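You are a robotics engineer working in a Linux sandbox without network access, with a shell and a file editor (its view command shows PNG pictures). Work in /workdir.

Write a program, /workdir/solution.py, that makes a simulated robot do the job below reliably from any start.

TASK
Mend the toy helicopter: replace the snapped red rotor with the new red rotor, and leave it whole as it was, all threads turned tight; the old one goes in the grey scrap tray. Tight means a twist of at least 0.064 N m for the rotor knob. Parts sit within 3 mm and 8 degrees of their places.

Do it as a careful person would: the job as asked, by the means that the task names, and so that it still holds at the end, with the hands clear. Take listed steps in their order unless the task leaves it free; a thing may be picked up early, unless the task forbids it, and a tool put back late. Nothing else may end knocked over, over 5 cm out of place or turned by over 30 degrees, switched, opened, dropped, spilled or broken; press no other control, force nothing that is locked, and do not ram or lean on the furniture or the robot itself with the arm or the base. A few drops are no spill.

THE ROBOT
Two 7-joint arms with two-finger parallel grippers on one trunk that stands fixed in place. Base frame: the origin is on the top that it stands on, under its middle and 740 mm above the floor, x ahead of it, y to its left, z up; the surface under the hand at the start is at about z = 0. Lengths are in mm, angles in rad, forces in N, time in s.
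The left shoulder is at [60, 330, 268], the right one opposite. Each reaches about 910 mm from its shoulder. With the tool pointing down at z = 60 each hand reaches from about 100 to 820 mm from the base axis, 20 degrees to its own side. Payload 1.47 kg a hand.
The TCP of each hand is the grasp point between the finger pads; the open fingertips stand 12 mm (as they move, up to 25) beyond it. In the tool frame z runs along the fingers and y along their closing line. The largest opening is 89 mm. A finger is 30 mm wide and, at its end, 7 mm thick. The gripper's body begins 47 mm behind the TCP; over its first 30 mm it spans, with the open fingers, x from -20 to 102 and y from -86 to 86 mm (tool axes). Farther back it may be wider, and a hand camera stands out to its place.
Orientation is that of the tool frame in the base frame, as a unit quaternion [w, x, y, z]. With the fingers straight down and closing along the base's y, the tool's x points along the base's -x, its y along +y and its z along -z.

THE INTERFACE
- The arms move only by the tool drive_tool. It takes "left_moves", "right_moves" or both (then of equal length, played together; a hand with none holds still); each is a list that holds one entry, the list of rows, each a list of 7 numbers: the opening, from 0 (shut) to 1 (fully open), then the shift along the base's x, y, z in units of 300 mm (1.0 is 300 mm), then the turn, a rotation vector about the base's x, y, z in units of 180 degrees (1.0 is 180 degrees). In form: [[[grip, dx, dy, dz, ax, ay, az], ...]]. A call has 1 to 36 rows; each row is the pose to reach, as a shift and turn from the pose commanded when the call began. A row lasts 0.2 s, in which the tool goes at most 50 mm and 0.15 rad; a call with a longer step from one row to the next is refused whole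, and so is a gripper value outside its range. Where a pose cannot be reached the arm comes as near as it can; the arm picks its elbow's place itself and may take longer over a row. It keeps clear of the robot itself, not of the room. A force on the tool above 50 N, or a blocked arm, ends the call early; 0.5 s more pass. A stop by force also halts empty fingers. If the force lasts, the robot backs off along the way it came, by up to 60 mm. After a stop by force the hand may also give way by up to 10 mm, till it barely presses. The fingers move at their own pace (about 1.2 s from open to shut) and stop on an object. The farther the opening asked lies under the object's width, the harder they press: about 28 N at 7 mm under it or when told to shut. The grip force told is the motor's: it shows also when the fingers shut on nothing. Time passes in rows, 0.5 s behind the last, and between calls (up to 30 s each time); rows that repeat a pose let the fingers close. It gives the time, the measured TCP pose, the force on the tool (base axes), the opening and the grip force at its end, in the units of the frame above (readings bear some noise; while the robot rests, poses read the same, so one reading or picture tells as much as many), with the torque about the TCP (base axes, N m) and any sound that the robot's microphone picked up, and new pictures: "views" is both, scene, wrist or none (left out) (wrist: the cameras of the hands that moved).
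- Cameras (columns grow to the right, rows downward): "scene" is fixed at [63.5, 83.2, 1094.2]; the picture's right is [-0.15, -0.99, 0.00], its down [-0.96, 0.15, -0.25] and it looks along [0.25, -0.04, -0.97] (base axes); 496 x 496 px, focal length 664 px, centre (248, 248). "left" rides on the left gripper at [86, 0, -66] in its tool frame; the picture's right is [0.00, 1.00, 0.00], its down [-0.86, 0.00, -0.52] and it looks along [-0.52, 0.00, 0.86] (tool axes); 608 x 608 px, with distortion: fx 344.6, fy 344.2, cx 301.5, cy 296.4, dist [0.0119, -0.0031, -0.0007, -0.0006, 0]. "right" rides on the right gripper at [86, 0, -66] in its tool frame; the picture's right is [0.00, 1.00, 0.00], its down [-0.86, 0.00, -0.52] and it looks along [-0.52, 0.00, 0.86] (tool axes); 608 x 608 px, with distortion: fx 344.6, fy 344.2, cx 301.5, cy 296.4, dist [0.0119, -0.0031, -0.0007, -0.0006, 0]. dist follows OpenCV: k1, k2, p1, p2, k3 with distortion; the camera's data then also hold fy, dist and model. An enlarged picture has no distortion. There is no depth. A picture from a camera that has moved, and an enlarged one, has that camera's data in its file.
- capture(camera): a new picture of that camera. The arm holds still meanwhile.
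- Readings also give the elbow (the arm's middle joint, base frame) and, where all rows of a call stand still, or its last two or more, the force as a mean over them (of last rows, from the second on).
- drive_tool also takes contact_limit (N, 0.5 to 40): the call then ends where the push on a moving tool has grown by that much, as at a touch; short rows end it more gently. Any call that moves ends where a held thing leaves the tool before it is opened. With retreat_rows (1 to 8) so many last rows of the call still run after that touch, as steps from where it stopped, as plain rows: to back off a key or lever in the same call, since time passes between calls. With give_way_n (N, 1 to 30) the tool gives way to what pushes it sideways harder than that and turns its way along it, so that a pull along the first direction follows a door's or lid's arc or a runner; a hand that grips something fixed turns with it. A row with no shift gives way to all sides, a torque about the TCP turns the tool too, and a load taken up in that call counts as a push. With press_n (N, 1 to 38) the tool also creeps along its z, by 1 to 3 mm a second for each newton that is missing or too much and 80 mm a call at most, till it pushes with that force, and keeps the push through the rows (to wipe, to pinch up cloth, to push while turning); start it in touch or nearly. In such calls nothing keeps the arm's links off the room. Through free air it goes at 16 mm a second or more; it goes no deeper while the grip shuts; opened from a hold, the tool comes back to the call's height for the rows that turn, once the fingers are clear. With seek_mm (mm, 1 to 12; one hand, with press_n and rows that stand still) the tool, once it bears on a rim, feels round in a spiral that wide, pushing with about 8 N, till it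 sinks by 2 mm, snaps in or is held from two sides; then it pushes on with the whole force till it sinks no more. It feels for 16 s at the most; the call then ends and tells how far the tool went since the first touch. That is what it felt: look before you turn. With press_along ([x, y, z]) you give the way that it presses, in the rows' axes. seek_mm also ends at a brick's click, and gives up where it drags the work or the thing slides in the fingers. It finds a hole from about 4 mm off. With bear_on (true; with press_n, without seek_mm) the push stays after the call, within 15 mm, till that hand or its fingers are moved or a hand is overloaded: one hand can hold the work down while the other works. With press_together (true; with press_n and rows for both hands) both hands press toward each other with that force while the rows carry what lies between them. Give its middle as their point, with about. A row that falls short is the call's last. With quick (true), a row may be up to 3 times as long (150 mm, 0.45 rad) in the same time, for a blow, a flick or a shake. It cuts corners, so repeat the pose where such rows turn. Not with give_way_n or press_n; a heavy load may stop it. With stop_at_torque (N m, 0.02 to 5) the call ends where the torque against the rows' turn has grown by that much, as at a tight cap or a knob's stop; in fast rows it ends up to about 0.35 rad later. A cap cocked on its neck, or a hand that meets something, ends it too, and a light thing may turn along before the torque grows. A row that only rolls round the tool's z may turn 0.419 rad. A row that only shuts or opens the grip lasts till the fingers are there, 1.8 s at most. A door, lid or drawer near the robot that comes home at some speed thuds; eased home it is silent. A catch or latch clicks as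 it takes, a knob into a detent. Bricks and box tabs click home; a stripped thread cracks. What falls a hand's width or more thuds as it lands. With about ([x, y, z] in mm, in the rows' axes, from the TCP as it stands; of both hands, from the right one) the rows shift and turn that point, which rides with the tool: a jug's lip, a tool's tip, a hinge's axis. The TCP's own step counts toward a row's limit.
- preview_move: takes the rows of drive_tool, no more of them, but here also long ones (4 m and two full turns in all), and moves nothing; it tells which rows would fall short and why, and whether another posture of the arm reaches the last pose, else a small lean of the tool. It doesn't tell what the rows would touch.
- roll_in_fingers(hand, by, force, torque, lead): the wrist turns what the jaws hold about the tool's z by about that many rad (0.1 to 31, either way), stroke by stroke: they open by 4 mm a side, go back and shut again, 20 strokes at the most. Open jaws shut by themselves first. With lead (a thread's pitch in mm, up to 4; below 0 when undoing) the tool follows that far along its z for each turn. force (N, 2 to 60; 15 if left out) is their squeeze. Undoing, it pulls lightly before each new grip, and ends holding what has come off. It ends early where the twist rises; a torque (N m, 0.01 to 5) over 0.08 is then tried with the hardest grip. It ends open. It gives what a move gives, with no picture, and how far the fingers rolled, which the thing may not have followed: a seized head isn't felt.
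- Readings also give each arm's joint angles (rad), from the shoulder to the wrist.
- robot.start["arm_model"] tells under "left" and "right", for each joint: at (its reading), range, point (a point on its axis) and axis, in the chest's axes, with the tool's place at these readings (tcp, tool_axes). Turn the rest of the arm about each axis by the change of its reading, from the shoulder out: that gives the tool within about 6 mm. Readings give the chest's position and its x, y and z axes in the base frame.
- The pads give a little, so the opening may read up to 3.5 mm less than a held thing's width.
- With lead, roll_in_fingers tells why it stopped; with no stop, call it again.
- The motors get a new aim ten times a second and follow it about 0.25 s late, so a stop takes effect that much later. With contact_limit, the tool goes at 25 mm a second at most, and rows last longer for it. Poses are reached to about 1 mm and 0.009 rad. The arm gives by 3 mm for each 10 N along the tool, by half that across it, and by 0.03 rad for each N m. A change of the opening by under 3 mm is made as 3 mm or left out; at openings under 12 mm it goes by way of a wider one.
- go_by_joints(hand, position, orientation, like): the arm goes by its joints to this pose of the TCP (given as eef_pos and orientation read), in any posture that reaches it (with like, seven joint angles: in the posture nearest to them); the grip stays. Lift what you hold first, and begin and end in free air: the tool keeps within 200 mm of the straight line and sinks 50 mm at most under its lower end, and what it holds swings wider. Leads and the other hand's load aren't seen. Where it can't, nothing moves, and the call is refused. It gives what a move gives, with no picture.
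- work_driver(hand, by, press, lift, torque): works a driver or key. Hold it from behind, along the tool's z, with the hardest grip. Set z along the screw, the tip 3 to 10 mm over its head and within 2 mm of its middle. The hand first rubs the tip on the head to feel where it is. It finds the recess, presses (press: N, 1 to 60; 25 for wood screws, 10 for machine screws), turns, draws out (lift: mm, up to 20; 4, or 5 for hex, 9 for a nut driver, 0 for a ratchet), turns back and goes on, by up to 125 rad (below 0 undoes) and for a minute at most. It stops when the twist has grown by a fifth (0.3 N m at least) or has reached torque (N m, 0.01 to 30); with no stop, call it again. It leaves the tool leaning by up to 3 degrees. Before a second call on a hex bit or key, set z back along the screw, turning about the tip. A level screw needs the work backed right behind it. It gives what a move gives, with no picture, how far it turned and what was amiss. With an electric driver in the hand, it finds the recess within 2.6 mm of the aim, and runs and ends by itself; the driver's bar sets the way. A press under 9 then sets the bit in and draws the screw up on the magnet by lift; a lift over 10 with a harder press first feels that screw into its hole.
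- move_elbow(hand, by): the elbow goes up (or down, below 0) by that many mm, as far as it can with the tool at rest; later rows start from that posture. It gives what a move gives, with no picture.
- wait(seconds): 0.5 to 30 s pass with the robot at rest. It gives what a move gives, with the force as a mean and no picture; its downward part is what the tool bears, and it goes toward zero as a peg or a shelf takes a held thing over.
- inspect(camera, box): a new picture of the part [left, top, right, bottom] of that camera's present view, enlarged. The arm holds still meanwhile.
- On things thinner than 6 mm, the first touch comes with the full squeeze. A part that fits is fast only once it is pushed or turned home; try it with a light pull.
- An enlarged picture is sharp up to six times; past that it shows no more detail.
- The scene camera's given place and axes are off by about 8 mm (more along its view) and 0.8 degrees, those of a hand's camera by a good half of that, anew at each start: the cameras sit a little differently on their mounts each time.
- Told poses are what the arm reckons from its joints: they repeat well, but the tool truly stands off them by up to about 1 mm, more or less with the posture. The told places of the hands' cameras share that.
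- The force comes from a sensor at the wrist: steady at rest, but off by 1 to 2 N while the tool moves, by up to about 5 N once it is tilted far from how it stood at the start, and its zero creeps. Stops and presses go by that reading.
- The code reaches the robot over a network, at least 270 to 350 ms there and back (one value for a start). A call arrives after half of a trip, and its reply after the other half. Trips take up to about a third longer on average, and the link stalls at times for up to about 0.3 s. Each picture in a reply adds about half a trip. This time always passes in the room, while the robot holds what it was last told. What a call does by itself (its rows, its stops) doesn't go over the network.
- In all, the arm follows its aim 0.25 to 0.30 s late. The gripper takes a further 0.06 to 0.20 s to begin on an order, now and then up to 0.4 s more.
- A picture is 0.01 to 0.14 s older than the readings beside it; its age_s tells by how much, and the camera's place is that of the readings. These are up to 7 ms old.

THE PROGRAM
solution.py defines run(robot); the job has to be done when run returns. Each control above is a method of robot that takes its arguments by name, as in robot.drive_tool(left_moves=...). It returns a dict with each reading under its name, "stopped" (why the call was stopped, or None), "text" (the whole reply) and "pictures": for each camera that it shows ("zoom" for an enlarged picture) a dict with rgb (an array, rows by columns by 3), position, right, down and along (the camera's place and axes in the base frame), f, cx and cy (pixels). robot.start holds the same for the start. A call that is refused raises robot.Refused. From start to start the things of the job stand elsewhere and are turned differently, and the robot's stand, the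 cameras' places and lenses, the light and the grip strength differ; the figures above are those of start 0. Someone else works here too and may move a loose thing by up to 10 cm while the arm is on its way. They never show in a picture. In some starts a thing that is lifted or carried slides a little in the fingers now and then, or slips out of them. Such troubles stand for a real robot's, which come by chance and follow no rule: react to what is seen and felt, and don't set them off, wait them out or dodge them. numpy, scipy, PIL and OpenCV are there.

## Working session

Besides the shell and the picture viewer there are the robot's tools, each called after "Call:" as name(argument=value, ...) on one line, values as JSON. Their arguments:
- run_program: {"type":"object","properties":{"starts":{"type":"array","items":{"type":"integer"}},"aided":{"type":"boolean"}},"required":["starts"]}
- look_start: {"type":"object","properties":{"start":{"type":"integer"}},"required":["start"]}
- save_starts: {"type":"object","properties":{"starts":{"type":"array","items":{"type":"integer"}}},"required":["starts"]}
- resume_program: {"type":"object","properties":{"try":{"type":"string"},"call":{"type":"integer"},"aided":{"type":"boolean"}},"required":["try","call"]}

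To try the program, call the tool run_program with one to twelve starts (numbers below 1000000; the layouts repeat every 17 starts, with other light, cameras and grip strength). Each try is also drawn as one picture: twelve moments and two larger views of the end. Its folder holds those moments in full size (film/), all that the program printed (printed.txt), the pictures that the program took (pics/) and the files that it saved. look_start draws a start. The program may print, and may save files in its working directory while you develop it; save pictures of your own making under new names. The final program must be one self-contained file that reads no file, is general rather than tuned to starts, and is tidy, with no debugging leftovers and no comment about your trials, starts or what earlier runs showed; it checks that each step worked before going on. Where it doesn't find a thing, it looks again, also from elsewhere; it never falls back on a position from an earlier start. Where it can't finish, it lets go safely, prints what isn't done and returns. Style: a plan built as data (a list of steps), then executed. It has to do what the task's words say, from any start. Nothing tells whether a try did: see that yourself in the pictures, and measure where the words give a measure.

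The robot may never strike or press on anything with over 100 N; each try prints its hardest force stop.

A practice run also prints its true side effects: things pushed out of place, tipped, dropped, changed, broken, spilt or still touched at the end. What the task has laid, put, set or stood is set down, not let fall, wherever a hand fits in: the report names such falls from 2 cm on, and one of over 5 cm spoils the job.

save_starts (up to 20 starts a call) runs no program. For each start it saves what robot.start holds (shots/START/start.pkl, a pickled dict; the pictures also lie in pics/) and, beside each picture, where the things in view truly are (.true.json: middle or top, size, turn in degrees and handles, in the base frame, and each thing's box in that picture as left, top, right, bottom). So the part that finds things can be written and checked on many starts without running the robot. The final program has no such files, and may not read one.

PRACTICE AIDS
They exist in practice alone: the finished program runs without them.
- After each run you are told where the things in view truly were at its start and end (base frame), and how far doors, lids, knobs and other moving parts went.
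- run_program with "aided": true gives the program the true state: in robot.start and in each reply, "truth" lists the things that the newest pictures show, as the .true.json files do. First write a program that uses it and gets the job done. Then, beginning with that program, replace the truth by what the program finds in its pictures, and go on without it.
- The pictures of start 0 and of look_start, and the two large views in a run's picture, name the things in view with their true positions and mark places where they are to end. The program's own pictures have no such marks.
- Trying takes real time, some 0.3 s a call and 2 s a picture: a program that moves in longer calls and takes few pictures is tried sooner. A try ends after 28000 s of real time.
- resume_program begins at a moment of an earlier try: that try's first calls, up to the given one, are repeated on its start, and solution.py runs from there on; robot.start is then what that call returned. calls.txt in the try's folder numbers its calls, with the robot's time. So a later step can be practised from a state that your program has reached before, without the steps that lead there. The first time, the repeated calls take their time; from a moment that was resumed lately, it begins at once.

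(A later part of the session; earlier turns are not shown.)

```bash
cd /workdir/dev; cat > rep.py <<'E'
import sys,re,glob
run=int(sys.argv[1]); thr=float(sys.argv[2]) if len(sys.argv)>2 else .27
for d in sorted(glob.glob(f'/workdir/runs/{run:03d}_start*'),key=lambda d:int(d.split('start')[1])):
    print('#####',d.split('/')[-1]); step=''; shown=True
    for l in open(d+'/printed.txt'):
        l=l.rstrip()
        if l.startswith('=='): step=l; shown=False; continue
        out=False
        m=re.search(r' fit \(.*\], ([-\d.]+)\)',l)
        if m: out=float(m.group(1))<thr
        elif '!!' in l or not l.startswith(' '): out=True
        elif 'hold_over' in l:
            v=eval(re.search(r'\[.*?\]',l).group(0)); out=abs(v[0])>1.5 or abs(v[1])>1.5 or abs(v[2]+27.2)>1.5
        if out:
            if not shown: print(step); shown=True
            print(l[:260])
E
python rep.py 15 0.3 | grep -v 'falls short'; grep -A32 '== screw' /workdir/runs/015_start9/printed.txt | cut -c1-110 | head -22;  grep -h -A3 '== loosen' /workdir/runs/015_*/printed.txt | grep turn_k
```

```text
##### 015_start0
== lay the knob aside call 143 t 256.6
lay the knob aside: nothing bears the knob
== lay the knob aside call 160 t 292.0
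== lay the knob aside call 163 t 296.7
== lay the knob aside call 166 t 301.4
Not done: lay the knob aside; lay the yellow rotor aside; lay the spacer aside; change to the hand that reaches the scrap tray; calibrate that hand's camera; put the snapped rotor in the scrap tray; change to the right hand; mount the new rotor; turn the new r
##### 015_start7
== lay the knob aside call 151 t 266.2
      164 fit ([280.8, -31.3, -0.6], 0.29) guess [280.0, -30.0, 0.0]
== mount the new rotor call 250 t 429.6
      260 fit ([204.4, -209.3, 58.0], 0.21) guess [204.4, -209.0, 58.0]
== start the knob on its thread call 342 t 586.9
      345 fit ([281.3, -31.2, 0.0], 0.29) guess [280.8, -30.9, 0.0]
== move the hand clear call 504 t 853.5
The helicopter is mended.
##### 015_start9
== note how the rotors stand call 39 t 81.0
      41 fit ([227.8, 162.4, 111.0], 0.28) guess [228.0, 162.6, 111.0]
== lay the knob aside call 152 t 273.8
      164 fit ([380.6, 160.3, 0.2], 0.26) guess [380.0, 160.0, 0.0]
== lay the yellow rotor aside call 166 t 297.6
      189 fit ([173.5, -39.4, 2.3], 0.09) guess [180.0, -40.0, 0.0]
lay the yellow rotor aside: the yellow rotor isn't where it was put
== calibrate that hand's camera call 247 t 431.5
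      262 fit ([231.7, 167.1, 65.7], 0.28) guess [231.1, 168.1, 66.0]
== mount the new rotor call 297 t 527.6
      307 fit ([232.3, 168.1, 58.0], 0.29) guess [231.3, 167.9, 58.0]
      308 fit ([207.4, 161.6, 141.6], 0.29) guess [206.4, 162.8, 142.8]
== start the knob on its thread call 383 t 655.1
      386 fit ([380.5, 160.5, -0.1], 0.26) guess [380.5, 160.3, 0.0]
== stand the helicopter as it stood call 512 t 879.0
      514 fit ([239.8, 176.7, 111.1], 0.26) guess [238.8, 176.2, 111.1]
== turn both rotors true call 516 t 882.2
      517 fit ([239.6, 176.6, 111.1], 0.28) guess [239.8, 176.7, 111.1]
== move the hand clear call 519 t 884.6
The helicopter is mended.
##### 015_start16
== mount the spacer call 303 t 545.6
      315 hold_over_mast [-0.9, -1.6, -23.0] helicopter [335, 144, 61] y-53 t0; new [357, 114, 73] y151 t0; spacer [358, 114, 132] y-54 t0; yellow [251, -239, 7] y76 t0; knob [210, -170, 8] y56 t0; snapped [335, 378, 11] y72 t0;
== start the knob on its thread call 356 t 631.7
      369 hold_over_mast [-0.4, -0.8, -24.7] helicopter [336, 144, 61] y-53 t0; new [359, 114, 73] y151 t0; spacer [359, 114, 88] y-54 t0; yellow [359, 115, 103] y57 t0; knob [359, 115, 133] y163 t0; snapped [335, 378, 11] y72 t0;
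== move the hand clear call 485 t 859.3
The helicopter is mended.
== screw the knob down call 407 t 696.8
      408 fit ([232.6, 168.9, 116.0], 0.43) guess [233.4, 169.1, 116.7]
      413 turn_knob True z 142.8 F [0.4, 1.1, 6.3] Tz 0.01 w 27.7
      417 fit ([232.7, 168.0, 115.1], 0.43) guess [232.6, 168.9, 116.0]
      422 turn_knob True z 141.9 F [-0.1, -0.2, 7.9] Tz 0.00 w 28.1
      426 fit ([232.9, 167.8, 114.8], 0.43) guess [232.7, 168.0, 115.1]
      431 turn_knob False z 142.3 F [-0.1, -0.6, 0.6] Tz -0.01 w 27.7
      435 fit ([233.2, 168.7, 114.7], 0.44) guess [232.9, 167.8, 114.8]
      440 turn_knob False z 142.0 F [0.2, -0.6, 0.6] Tz -0.02 w 28.1
      444 fit ([233.9, 170.6, 114.7], 0.43) guess [233.2, 168.7, 114.7]
      449 turn_knob True z 141.9 F [-0.2, 0.1, 6.9] Tz 0.01 w 28.1
      453 fit ([234.9, 171.0, 113.6], 0.43) guess [233.9, 170.6, 114.7]
      458 turn_knob False z 141.1 F [0.4, -0.8, 0.4] Tz -0.01 w 27.7
      462 fit ([235.2, 174.2, 113.3], 0.43) guess [234.9, 171.0, 113.6]
      467 turn_knob True z 140.5 F [-0.1, 1.1, 7.1] Tz -0.01 w 27.7
      471 fit ([236.4, 173.9, 112.9], 0.42) guess [235.2, 174.2, 113.3]
      476 turn_knob True z 139.8 F [0.1, 0.9, 6.9] Tz 0.00 w 27.7
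      480 fit ([237.1, 174.0, 112.3], 0.42) guess [236.4, 173.9, 112.9]
      485 turn_knob True z 139.7 F [0.3, 1.3, 8.5] Tz 0.00 w 27.7
      489 fit ([238.2, 173.7, 111.1], 0.43) guess [237.1, 174.0, 112.3]
      494 turn_knob False z 138.4 F [0.2, -0.9, 0.5] Tz -0.02 w 27.7
   truth: helicopter [245, 212, 61] y-100 t0; new [238, 175, 73] y-78 t0; yellow [238, 175, 103] y-172 t0; kno
      41 turn_knob True z 136.2 F [-2.0, -1.1, 12.8] Tz -0.01 w 27.5
      53 turn_knob True z 138.1 F [-0.9, -4.0, 15.7] Tz -0.01 w 28.1
      49 turn_knob True z 135.9 F [-1.9, 1.4, 12.6] Tz -0.02 w 28.1
      50 turn_knob True z 138.7 F [0.9, -0.7, 13.8] Tz -0.02 w 27.7
```

View /workdir/runs/015_start9/film.png

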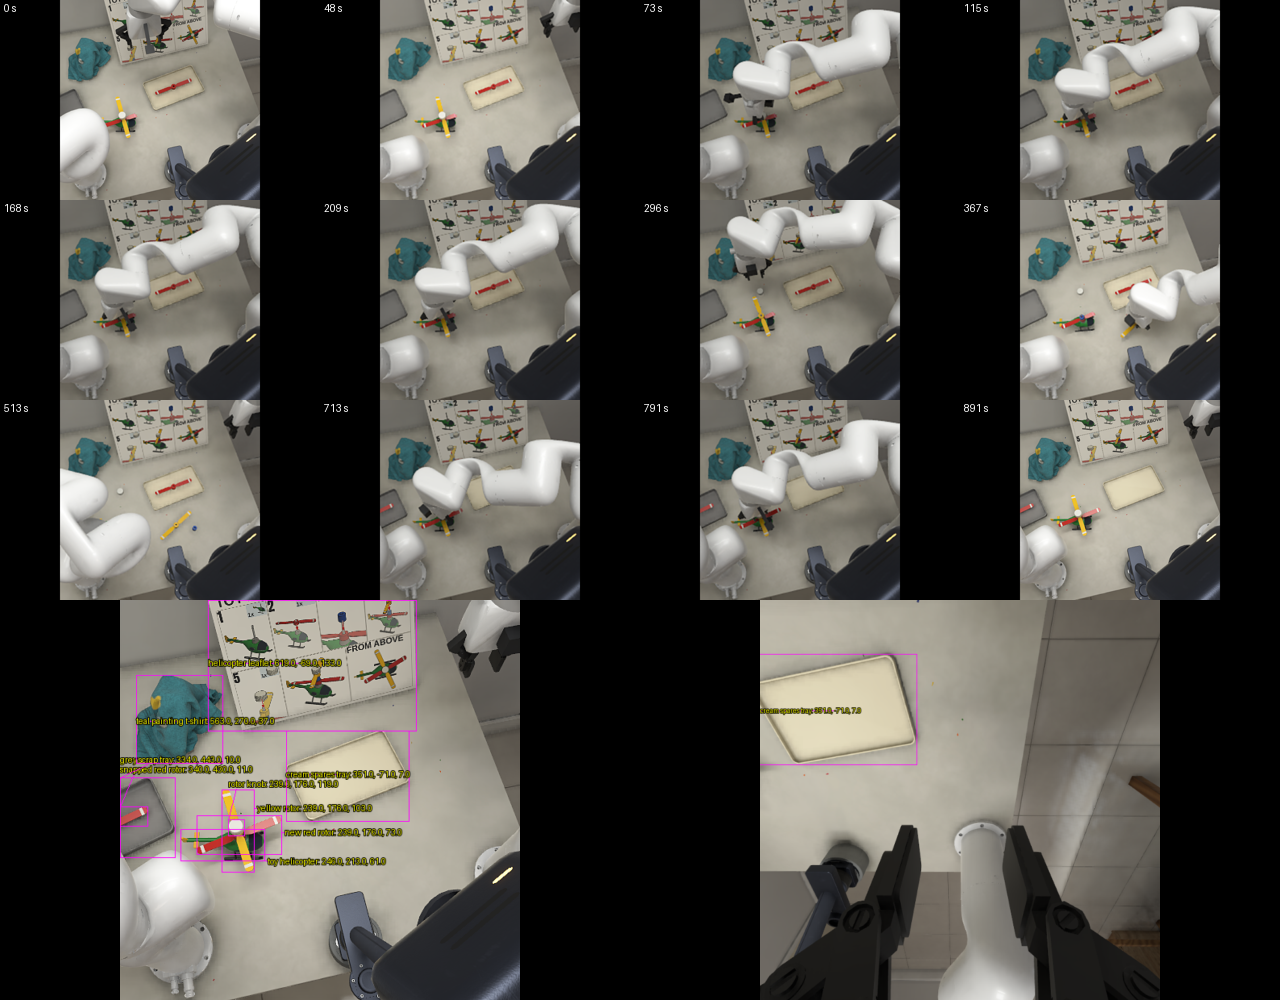

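```bash
cd /workdir/dev; wc -l src/*.py; cat src/10_head.py src/20_vision.py src/30_shapes.py
```

```text
   74 src/10_head.py
   96 src/20_vision.py
   91 src/30_shapes.py
  103 src/40_outline.py
   25 src/50_room.py
  140 src/60_arm.py
  562 src/70_job.py
   50 src/80_plan.py
 1141 total
"""Mend the toy helicopter: swap the snapped red rotor for the new one.

Lengths are in mm, angles in rad, forces in N and torques in N m, all in the base frame.
The place of a part is the middle of its underside.
"""
import math
from dataclasses import dataclass, field

import cv2
import numpy as np
from scipy.optimize import least_squares, minimize
from scipy.spatial.transform import Rotation

deg = math.radians
UP = np.array([0.0, 0.0, 1.0])


class Trouble(Exception):
    """A step has not worked."""


def wrap(angle, period=2 * math.pi):
    return (angle + period / 2) % period - period / 2


def heading(angle):
    return np.array([math.cos(angle), math.sin(angle), 0.0])


def at_height(point, z):
    return np.array([point[0], point[1], z], float)


def apart(a, b):
    """Distance as seen from above."""
    return math.hypot(a[0] - b[0], a[1] - b[1])


def turned(yaw, pitch=0.0):
    return Rotation.from_euler("ZY", [yaw, pitch]).as_matrix()


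def ramp(value, low, high):
    return np.clip((value - low) / (high - low), 0, 1)


# ---------------------------------------------------------------- the toy

def bush(radius, height):
    """Half section, as (radius, height) corners, of a ring with chamfered edges."""
    return [(radius - 0.6, 0), (radius, 0.6), (radius, height - 0.6), (radius - 0.6, height),
            (4.3, height), (3.5, height - 0.8), (3.5, 0)]


def mast(tip):
    """Half section of the mast, up to its tip at that height."""
    return [(0, 0), (3, 0), (3, tip - 12.9), (3, tip - 1.6), (2, tip), (0, tip)]


HUB = bush(11, 14)
SPACER = bush(9, 16)
KNOB = [(0, 0.4), (14.1, 0.4), (14.1, 12.5), (12.7, 15), (0, 15)]
BOSS = [(0, 0), (12.4, 0), (10.1, 8), (0, 8)]
MAST_TIP = 121.2
THREAD_START = 117.4    # the knob's height when it is about to come off
THREAD_PITCH = 1.0
KNOB_HOME = 111
TIGHT = 0.064
WEIGHT = 1.3            # of the whole helicopter
BLADE_HEIGHT = 7
TRAY_FLOOR = 4
TRAY_INSIDE = np.array([115, 65])




# ---------------------------------------------------------------- pictures

def sample(image, uv):
    """The image's values at the pixel positions uv; zero outside of it."""
    flat = np.ascontiguousarray(uv, np.float32).reshape(-1, 2)
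    padded = np.vstack([flat, np.zeros((-len(flat) % 1024, 2), np.float32)])
    values = cv2.remap(image, padded.reshape(-1, 1024, 2), None, cv2.INTER_LINEAR)
    return values.reshape(len(padded), -1)[:len(flat)].reshape(uv.shape[:-1] + image.shape[2:])


class Camera:
    """A camera as told, corrected by its mount error (shift and turn in its own axes)."""

    def __init__(self, data, mount):
        told = np.column_stack([data["right"], data["down"], data["along"]])
        told = Rotation.from_matrix(told).as_matrix()
        self.data = data
        self.eye = np.asarray(data["position"], float) + told @ mount[:3]
        self.axes = told @ Rotation.from_rotvec(mount[3:]).as_matrix()
        self.focal = np.array([data["f"], data.get("fy", data["f"])])
        self.centre = np.array([data["cx"], data["cy"]]) - 0.5
        self.distortion = np.asarray(data.get("dist", np.zeros(5)), float)

    def project(self, points):
        local = (np.asarray(points, float) - self.eye) @ self.axes
        depth = np.maximum(local[..., 2], 1.0)
        x, y = np.clip(local[..., 0] / depth, -2, 2), np.clip(local[..., 1] / depth, -2, 2)
        if self.distortion.any():
            k1, k2, p1, p2, k3 = self.distortion
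            r2 = x * x + y * y
            radial = 1 + r2 * (k1 + r2 * (k2 + r2 * k3))
            x, y = (x * radial + 2 * p1 * x * y + p2 * (r2 + 2 * x * x),
                    y * radial + p1 * (r2 + 2 * y * y) + 2 * p2 * x * y)
        return np.stack([x, y], -1) * self.focal + self.centre

    def pixels_per_mm(self, point):
        return self.focal[0] / max((point - self.eye) @ self.axes[:, 2], 1.0)

    def slide(self, point, z):
        """The point at height z that is seen in the same pixel."""
        return self.eye + (point - self.eye) * (z - self.eye[2]) / (point[2] - self.eye[2])


class View(Camera):
    """A picture with its camera. Works on log brightness, so that shade matters little."""

    def __init__(self, picture, mount):
        super().__init__(picture, mount)
        self.log = np.log(picture["rgb"].astype(np.float32) + 14)
        self.cache = {}

    def slopes(self, sigma):
        sigma = round(max(sigma, 0.8), 1)
        if sigma not in self.cache:
            smooth = cv2.GaussianBlur(self.log, (0, 0), sigma)
            self.cache[sigma] = [cv2.Sobel(smooth, cv2.CV_32F, dx, 1 - dx, ksize=1) * sigma * 1.25
                                 for dx in (1, 0)]
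        return self.cache[sigma]

    def balanced(self):
        """Log red, green and blue with the colour cast taken out."""
        smooth = cv2.GaussianBlur(self.log, (0, 0), 0.7)
        tint = (smooth - smooth[..., 1:2])[::4, ::4].reshape(-1, 3)
        pale = tint[abs(tint).max(1) < 0.35]
        cast = np.median(pale, 0) if len(pale) > 500 else np.zeros(3, np.float32)
        return np.moveaxis(smooth - cast, 2, 0)

    def colour(self, name):
        """How surely each pixel has that colour ("rim" is a dark line), from 0 to 1."""
        if name not in self.cache:
            r, g, b = self.balanced()
            grey = (r + g + b) / 3
            closed = cv2.morphologyEx(grey, cv2.MORPH_CLOSE, np.ones((17, 17), np.uint8))
            self.cache.update(
                red=ramp(r - g, 0.12, 0.4) * ramp(r - g - (g - b), 0.0, 0.2),
                yellow=ramp(g - b, 0.22, 0.45) * ramp(g - b - abs(r - g), 0.0, 0.2),
                green=ramp(g - np.maximum(r, b), 0.08, 0.3),
                blue=ramp(b - np.maximum(r, g), 0.12, 0.4),
                rim=ramp(closed - grey, 0.04, 0.25))
        return self.cache[name]

    def shows(self, points):
        """Which points lie in the part of a full picture that the fingers leave free."""
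        rows, columns = self.log.shape[:2]
        u, v = np.moveaxis(self.project(points), -1, 0)
        return (u > 2) & (u < columns - 3) & (v > 2) & (v < 0.6 * rows)


def grid(half, step):
    ticks = np.arange(-half, half + step / 2, step)
    x, y = np.meshgrid(ticks, ticks)
    return np.stack([x, y, 0 * x], -1)


# ---------------------------------------------------------------- shapes seen from afar

class Strip:
    """A level strip of one colour, as weighted points that set it off against its flanks."""

    def __init__(self, colour, start, end, half_width, z):
        start, end = np.array([*start, z], float), np.array([*end, z], float)
        length = np.linalg.norm(end - start)
        along, across = np.meshgrid(np.linspace(0, 1, int(length / 2) + 1), np.linspace(-2, 2, 17))
        side = np.cross(UP, end - start) / length * half_width
        core, flanks = np.exp(-(across / 0.7) ** 2), abs(across) >= 1.5
        self.colour, self.z = colour, z
        self.points = (start + along[..., None] * (end - start) + across[..., None] * side).reshape(-1, 3)
        self.weights = (core / core.sum() - flanks / flanks.sum()).ravel()

    def match(self, view, place, yaw):
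        uv = view.project(place + self.points @ turned(yaw).T)
        return float(sample(view.colour(self.colour), uv) @ self.weights)

    def kernel(self, yaw, step, size):
        cells = np.rint(self.points @ turned(yaw).T / step).astype(int) + size
        kernel = np.zeros((2 * size + 1, 2 * size + 1), np.float32)
        np.add.at(kernel, (cells[:, 1], cells[:, 0]), self.weights)
        return kernel


def blade(colour, side):
    return [Strip(colour, (20 * side, 0), (40 * side, 0), 9.5, BLADE_HEIGHT),
            Strip(colour, (40 * side, 0), (70 * side, 0), 9.5, BLADE_HEIGHT),
            Strip(colour, (82 * side, -4), (82 * side, 4), 4, BLADE_HEIGHT)]


WHOLE_RED = blade("red", 1) + blade("red", -1)
WHOLE_YELLOW = blade("yellow", 1) + blade("yellow", -1)
SNAPPED_RED = blade("red", 1)[:1] + blade("red", -1)
HELICOPTER = [Strip("green", (-104, 0), (-52, 0), 4.5, 50), Strip("green", (-38, 0), (-22, 0), 15, 46),
              Strip("yellow", (-89, 7), (-89, 15), 5, 50), Strip("yellow", (-89, -7), (-89, -15), 5, 50)]
TRAY = ([Strip("rim", (-100, y), (100, y), 6, 14) for y in (-67, 67)]
        + [Strip("rim", (x, -50), (x, 50), 6, 14) for x in (-117, 117)])


def blend(scores):
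    """All strips of a shape should match; the worst counts most."""
    return 0.35 * np.min(scores, 0) + 0.65 * np.mean(scores, 0)


def match(view, shape, place, yaw):
    return blend([strip.match(view, place, yaw) for strip in shape])


def refine(view, shape, place, yaw, slack=4.0):
    """The best place, yaw and score near the given ones; the place may give by about slack."""
    def cost(change):
        shifted = place + slack * np.array([change[0], change[1], 0])
        return 0.01 * (change[0] ** 2 + change[1] ** 2) - match(view, shape, shifted, yaw + change[2])

    simplex = np.vstack([np.zeros(3), np.diag([0.5, 0.5, deg(2)])])
    x, y, turn = minimize(cost, np.zeros(3), method="Nelder-Mead",
                          options=dict(initial_simplex=simplex, xatol=2e-3, fatol=1e-4)).x
    place = place + slack * np.array([x, y, 0])
    return place, yaw + turn, match(view, shape, place, yaw + turn)


def find_yaw(view, shape, place):
    """The yaw and score of a shape whose place is known."""
    yaw = max(np.arange(0, 2 * math.pi, deg(2)), key=lambda a: match(view, shape, place, a))
    return refine(view, shape, place, yaw, slack=0.7)[1:]


def find_shape(view, shape, middle, reach, allowed=None):
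    """The best place, yaw and score of a shape within reach of middle and at its height."""
    step = 3.0
    size = int(max(np.linalg.norm(strip.points[:, :2], axis=1).max() for strip in shape) / step) + 2
    area = middle + grid(step * (math.ceil(reach / step) + size), step)
    sigma = max(0.4 * step * view.pixels_per_mm(middle), 0.5)
    maps = [sample(cv2.GaussianBlur(view.colour(strip.colour), (0, 0), min(sigma, 3)),
                   view.project(area + strip.z * UP)) for strip in shape]
    usable = np.linalg.norm(area - middle, axis=-1) <= reach
    if allowed is not None:
        usable &= allowed(area)
    best, place, yaw = -2.0, middle, 0.0
    for angle in np.arange(0, 2 * math.pi, deg(4)):
        scores = [cv2.filter2D(image, -1, strip.kernel(angle, step, size), borderType=cv2.BORDER_CONSTANT)
                  for image, strip in zip(maps, shape)]
        score = np.where(usable, blend(scores), -1)
        cell = np.unravel_index(score.argmax(), score.shape)
        if score[cell] > best:
            best, place, yaw = score[cell], area[cell], angle
    return refine(view, shape, place, yaw)
```

```bash
cd /workdir/dev; cat src/40_outline.py src/50_room.py src/60_arm.py
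```

```text
# ---------------------------------------------------------------- round parts seen from near

def inside(section, r, z):
    result = np.zeros(r.shape, bool)
    for (r0, z0), (r1, z1) in zip(section, section[1:] + section[:1]):
        if z0 != z1:
            result ^= ((z0 > z) != (z1 > z)) & (r + 0.03 < r0 + (z - z0) * (r1 - r0) / (z1 - z0))
    return result


@dataclass
class Body:
    """Solids of revolution about one axis, with blades (yaw, height) that may hide them."""
    sections: list
    blades: list = field(default_factory=list)

    def edges(self, eye, spacing):
        """Points and directions of the edges that show from eye, all in the body's own frame."""
        points, directions = [], []
        toward, reach = math.atan2(eye[1], eye[0]), math.hypot(eye[0], eye[1])
        for section in self.sections:
            for r, z in section:
                a = np.linspace(0, 2 * math.pi, int(2 * math.pi * r / spacing), endpoint=False)
                points.append(np.column_stack([r * np.cos(a), r * np.sin(a), 0 * a + z]))
                directions.append(np.column_stack([-np.sin(a), np.cos(a), 0 * a]))
            for (r0, z0), (r1, z1) in zip(section, section[1:]):
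                if 0 < r0 == r1 < reach and z1 > z0:
                    z = np.linspace(z0, z1, int(min(z1 - z0, 16) / spacing))
                    for side in (-1, 1):
                        points.append(r0 * heading(toward + side * math.acos(r0 / reach)) + z[:, None] * UP)
                        directions.append(np.tile(UP, (len(z), 1)))
        points, directions = np.vstack(points), np.vstack(directions)
        rays = (eye - points) / np.linalg.norm(eye - points, axis=1, keepdims=True)
        probes = points[:, None] + rays[:, None] * (0.3 + 0.04 * np.arange(45)[:, None] ** 2)
        r, z = np.hypot(probes[..., 0], probes[..., 1]), probes[..., 2]
        hidden = np.any([inside(section, r, z) for section in self.sections], 0)
        for yaw, height in self.blades:
            along, across = abs(probes @ heading(yaw)), abs(probes @ heading(yaw + math.pi / 2))
            hidden |= (r > 10.4) & (along < 86) & (across < np.minimum(0.4 * along + 1, 10)) & (abs(z - height) < 3)
        keep = ~hidden.any(1)
        return points[keep], directions[keep]

    def outline(self, view, place, attitude, spacing):
        points, directions = self.edges((view.eye - place) @ attitude, spacing)
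        return points @ attitude.T, directions @ attitude.T


def support(view, outline, places, blur):
    """How well the picture's edges follow the outline at each of the places, up to 1."""
    points, directions = outline
    middle = places.mean(0)
    way = view.project(middle + points + 0.1 * directions) - view.project(middle + points)
    du, dv = (way / (np.linalg.norm(way, axis=1, keepdims=True) + 1e-9)).astype(np.float32).T[..., None]
    uv = view.project(places[:, None] + points)
    gu, gv = (sample(slope, uv) for slope in view.slopes(blur * view.pixels_per_mm(middle)))
    across = np.sqrt(((gu * dv - gv * du) ** 2).mean(-1))
    along = np.sqrt(((gu * du + gv * dv) ** 2).mean(-1))
    return (across / (across + 0.08) - along / (along + 0.08)).mean(1)


def fit(view, body, guess, reach, depth=0.0, attitude=np.eye(3)):
    """The place and support of a body within reach of guess, and within depth along the view."""
    place = np.array(guess, float)
    for half, step, blur, spacing in ((reach, 0.8, 0.55, 1.8), (1.5, 0.25, 0.22, 1.0), (0.3, 0.075, 0.12, 0.6)):
        outline = body.outline(view, place, attitude, spacing)
        ray = place + outline[0].mean(0) - view.eye
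        levels = np.linspace(-depth, depth, 2 * min(math.ceil(depth / (4 * step)), 4) + 1)
        layers = [place + level * ray / np.linalg.norm(ray) + grid(half, step).reshape(-1, 3) for level in levels]
        scores = np.concatenate([support(view, outline, layer, blur) for layer in layers])
        place = np.vstack(layers)[scores.argmax()]
        depth = min(depth, 6 * step)
    return place, scores.max()


def find_round(view, body, middle, reach, allowed):
    """The likeliest places of a body within reach of middle and at its height, best first."""
    found = []
    for tile in (middle + grid(40 * math.ceil(reach / 40), 40)).reshape(-1, 3):
        places = tile + grid(20, 2).reshape(-1, 3)
        places = places[view.shows(places) & allowed(places)]
        if len(places):
            scores = support(view, body.outline(view, tile, np.eye(3), 2.5), places, 1.0)
            found.append((scores.max(), places[scores.argmax()]))
    return [place for _, place in sorted(found, key=lambda entry: -entry[0])]


def solve_mount(sightings, height):
    """A camera's mount error, and the place of a point of known height, from (view, place) pairs."""
    def misfit(values):
        mount, point = values[:6], np.array([values[6], values[7], height])
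        errors = []
        for view, place in sightings:
            camera, seen = Camera(view.data, mount), (place - view.eye) @ view.axes
            distance = np.linalg.norm(seen)
            error = seen - (point - camera.eye) @ camera.axes
            depth_doubt = max(1.0, (distance / 130) ** 3)
            errors.append(error - seen * (error @ seen) / distance ** 2 * (1 - 1 / depth_doubt))
        return np.concatenate([np.ravel(errors) / 0.3, mount[:3] / 6, mount[3:] / 0.01])

    values = least_squares(misfit, [0] * 6 + list(sightings[0][1][:2])).x
    return values[:6], at_height(values[6:], height), 0.3 * abs(misfit(values)[:-6]).max()


# ---------------------------------------------------------------- free room on the table

class Room:
    """How far each point of the table lies from anything that an overview shows on it."""

    STEP = 4

    def __init__(self, view):
        self.area = at_height(view.eye, 0) + grid(500, self.STEP)
        edges = np.sqrt(sum((slope ** 2).mean(-1) for slope in view.slopes(1.5))) > 0.035
        _, labels, sizes, _ = cv2.connectedComponentsWithStats(edges.astype(np.uint8))
        large = sizes[:, 2:4].max(1) > 20
        clutter = sample((edges & large[labels]).astype(np.float32), view.project(self.area)) > 0.1
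        free = ~clutter & view.shows(self.area)
        _, labels, sizes, _ = cv2.connectedComponentsWithStats((self.depth(free) > 10).astype(np.uint8))
        table = labels == 1 + sizes[1:, cv2.CC_STAT_AREA].argmax()
        self.distance = self.depth(table) - self.depth(~table) + 10

    def depth(self, mask):
        return cv2.distanceTransform(mask.astype(np.uint8), cv2.DIST_L2, 5) * self.STEP

    def around(self, points):
        return sample(self.distance, (points[..., :2] - self.area[0, 0, :2]) / self.STEP)


# ---------------------------------------------------------------- an arm

OPEN = 88.8
AJAR = 44               # the opening with which a part is approached
FINGER = 25.2           # the fingertips lie so far below the TCP
GRIP = FINGER + 2       # and the underside of a held part so far
CARRY = 175             # a TCP height at which a held part clears the helicopter
MOST_ROLL = deg(150)    # of the hand against the way that the arm points


class Arm:
    """An arm that points down, with its camera. It keeps track of the pose it was last told."""

    def __init__(self, robot, hand):
        self.robot, self.hand, self.reading = robot, hand, robot.start
        self.shoulder = np.array(robot.start["arm_model"][hand]["point"][0], float)
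        self.mount, self.calibrated = np.zeros(6), False
        self.opening, self.load = OPEN, None
        wrist = self.read("joint angles")[6]
        self.yaw = self.bearing(self.read("eef_pos")) + (wrist if hand == "left" else -wrist)
        self.adopt_reading()
        lens = Camera(robot.start["pictures"][hand], self.mount)
        self.lens_place, self.lens_axes = (lens.eye - self.place) @ self.attitude, self.attitude.T @ lens.axes

    def read(self, name):
        return np.array(self.reading[f"{self.hand}_{name}"], float)

    def push(self):
        return self.read("ft_force")[2]

    def steady_push(self):
        self.reading = self.robot.wait(seconds=1.0)
        return self.push()

    def twist(self):
        return self.read("ft_torque")[2]

    def measured_attitude(self):
        w, x, y, z = self.read("orientation")
        return Rotation.from_quat([x, y, z, w]).as_matrix() * [1, -1, -1]

    def adopt_reading(self):
        self.place, self.attitude, self.pitch = self.read("eef_pos"), self.measured_attitude(), 0.0
        self.yaw += wrap(math.atan2(self.attitude[1, 0], self.attitude[0, 0]) - self.yaw)

    def bearing(self, point):
        return math.atan2(point[1] - self.shoulder[1], point[0] - self.shoulder[0])

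    def roll(self, point, yaw):
        return wrap(yaw - self.bearing(point))

    def grips(self, part):
        return -3 < self.read("grip_width") - part.width < 2

    def play(self, poses, **stops):
        """Go through (place, yaw, pitch) poses; tells whether the last was run to."""
        rows = [[self.opening / OPEN, *(place - self.place) / 300,
                 *Rotation.from_matrix(turned(yaw, pitch) @ self.attitude.T).as_rotvec() / math.pi]
                for place, yaw, pitch in poses]
        self.reading = self.robot.drive_tool(**{f"{self.hand}_moves": [np.array(rows).tolist()]}, **stops)
        stopped = self.reading["stopped"]
        if stopped:
            self.yaw = self.bearing(self.read("eef_pos"))
            self.adopt_reading()
        else:
            self.place, self.yaw, self.pitch = poses[-1]
            self.attitude = turned(self.yaw, self.pitch)
        if self.load and not self.grips(self.load):
            raise Trouble(f"the {self.load.name} has slipped out of the fingers")
        if stopped and "torque grew" not in stopped:
            raise Trouble(stopped)
        return not stopped

    def move(self, place=None, yaw=None, pitch=None, opening=None, pace=45, swing=0.38, settle=False, **stops):
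        """Go along an arc round the shoulder; what isn't given stays as it is."""
        place = self.place if place is None else np.array(place, float)
        yaw = self.yaw if yaw is None else self.bearing(place) + np.clip(self.roll(place, yaw), -MOST_ROLL, MOST_ROLL)
        pitch = self.pitch if pitch is None else pitch
        self.opening = self.opening if opening is None else opening
        start = np.array([apart(self.place, self.shoulder), self.bearing(self.place), self.place[2], self.yaw, self.pitch])
        change = np.array([apart(place, self.shoulder), self.bearing(place), place[2], yaw, pitch]) - start
        way = math.hypot(change[0], change[1] * (start[0] + max(change[0], 0)), change[2])
        only_rolls = way == 0 and pitch == 0 and np.allclose(self.attitude, turned(self.yaw))
        count = math.ceil(max(0.1, way / pace, math.hypot(*change[3:]) / (swing if only_rolls else min(swing, 0.13))))
        poses = [(at_height(self.shoulder + radius * heading(bearing), z), *angles)
                 for radius, bearing, z, *angles in (start + change * (i + 1) / count for i in range(count))]
        poses[-1:] = [(place, yaw, pitch)] * (3 if settle else 1)
        return all(self.play(poses[i:i + 36], **stops) for i in range(0, len(poses), 36))

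    def shift(self, z, **how):
        return self.move(at_height(self.place, z), **how)

    def travel(self, place, yaw, opening=None):
        """Go up, across and down through free air."""
        height = max(self.place[2], place[2], CARRY)
        if apart(place, self.place) > 15 or abs(wrap(yaw - self.yaw)) > deg(15):
            if self.place[2] < height - 1:
                self.shift(height)
            if place[2] < height - 1:
                self.move(at_height(place, height), yaw, 0.0, opening)
        self.move(place, yaw, 0.0, opening)
        miss = self.read("eef_pos") - self.place
        if np.linalg.norm(miss) > 5:
            raise Trouble(f"the {self.hand} hand falls short of {np.round(place)}")
        self.place = self.place + 0.25 * miss

    def touch_down(self, start, end):
        """Go down in small steps till something bears the load; gives that height, or None."""
        free = self.steady_push()
        for z in np.arange(start, end, -1.5):
            self.shift(z, pace=10, settle=True)
            if self.push() - free > 1.5:
                self.ease()
                return self.place[2]
        return None

    def ease(self):
        """Stop pressing."""
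        self.shift(self.read("eef_pos")[2], settle=True)

    def let_go(self):
        self.load = None
        self.move(opening=AJAR)

    def look(self):
        return View(self.robot.capture(camera=self.hand)["pictures"][self.hand], self.mount)

    def look_at(self, point, half_size):
        """An enlarged view of the surroundings of a point."""
        lens = self.robot.start["pictures"][self.hand]
        right, down, along = (self.measured_attitude() @ self.lens_axes).T
        eye = self.read("eef_pos") + self.measured_attitude() @ self.lens_place
        camera = Camera(dict(lens, position=eye, right=right, down=down, along=along), self.mount)
        size = len(lens["rgb"])
        half = int(np.clip(half_size * camera.pixels_per_mm(point), size / 12, size / 2))
        u, v = np.clip(camera.project(point), half, size - half).astype(int).tolist()
        reply = self.robot.inspect(camera=self.hand, box=[u - half, v - half, u + half, v + half])
        return View(reply["pictures"]["zoom"], self.mount)
```

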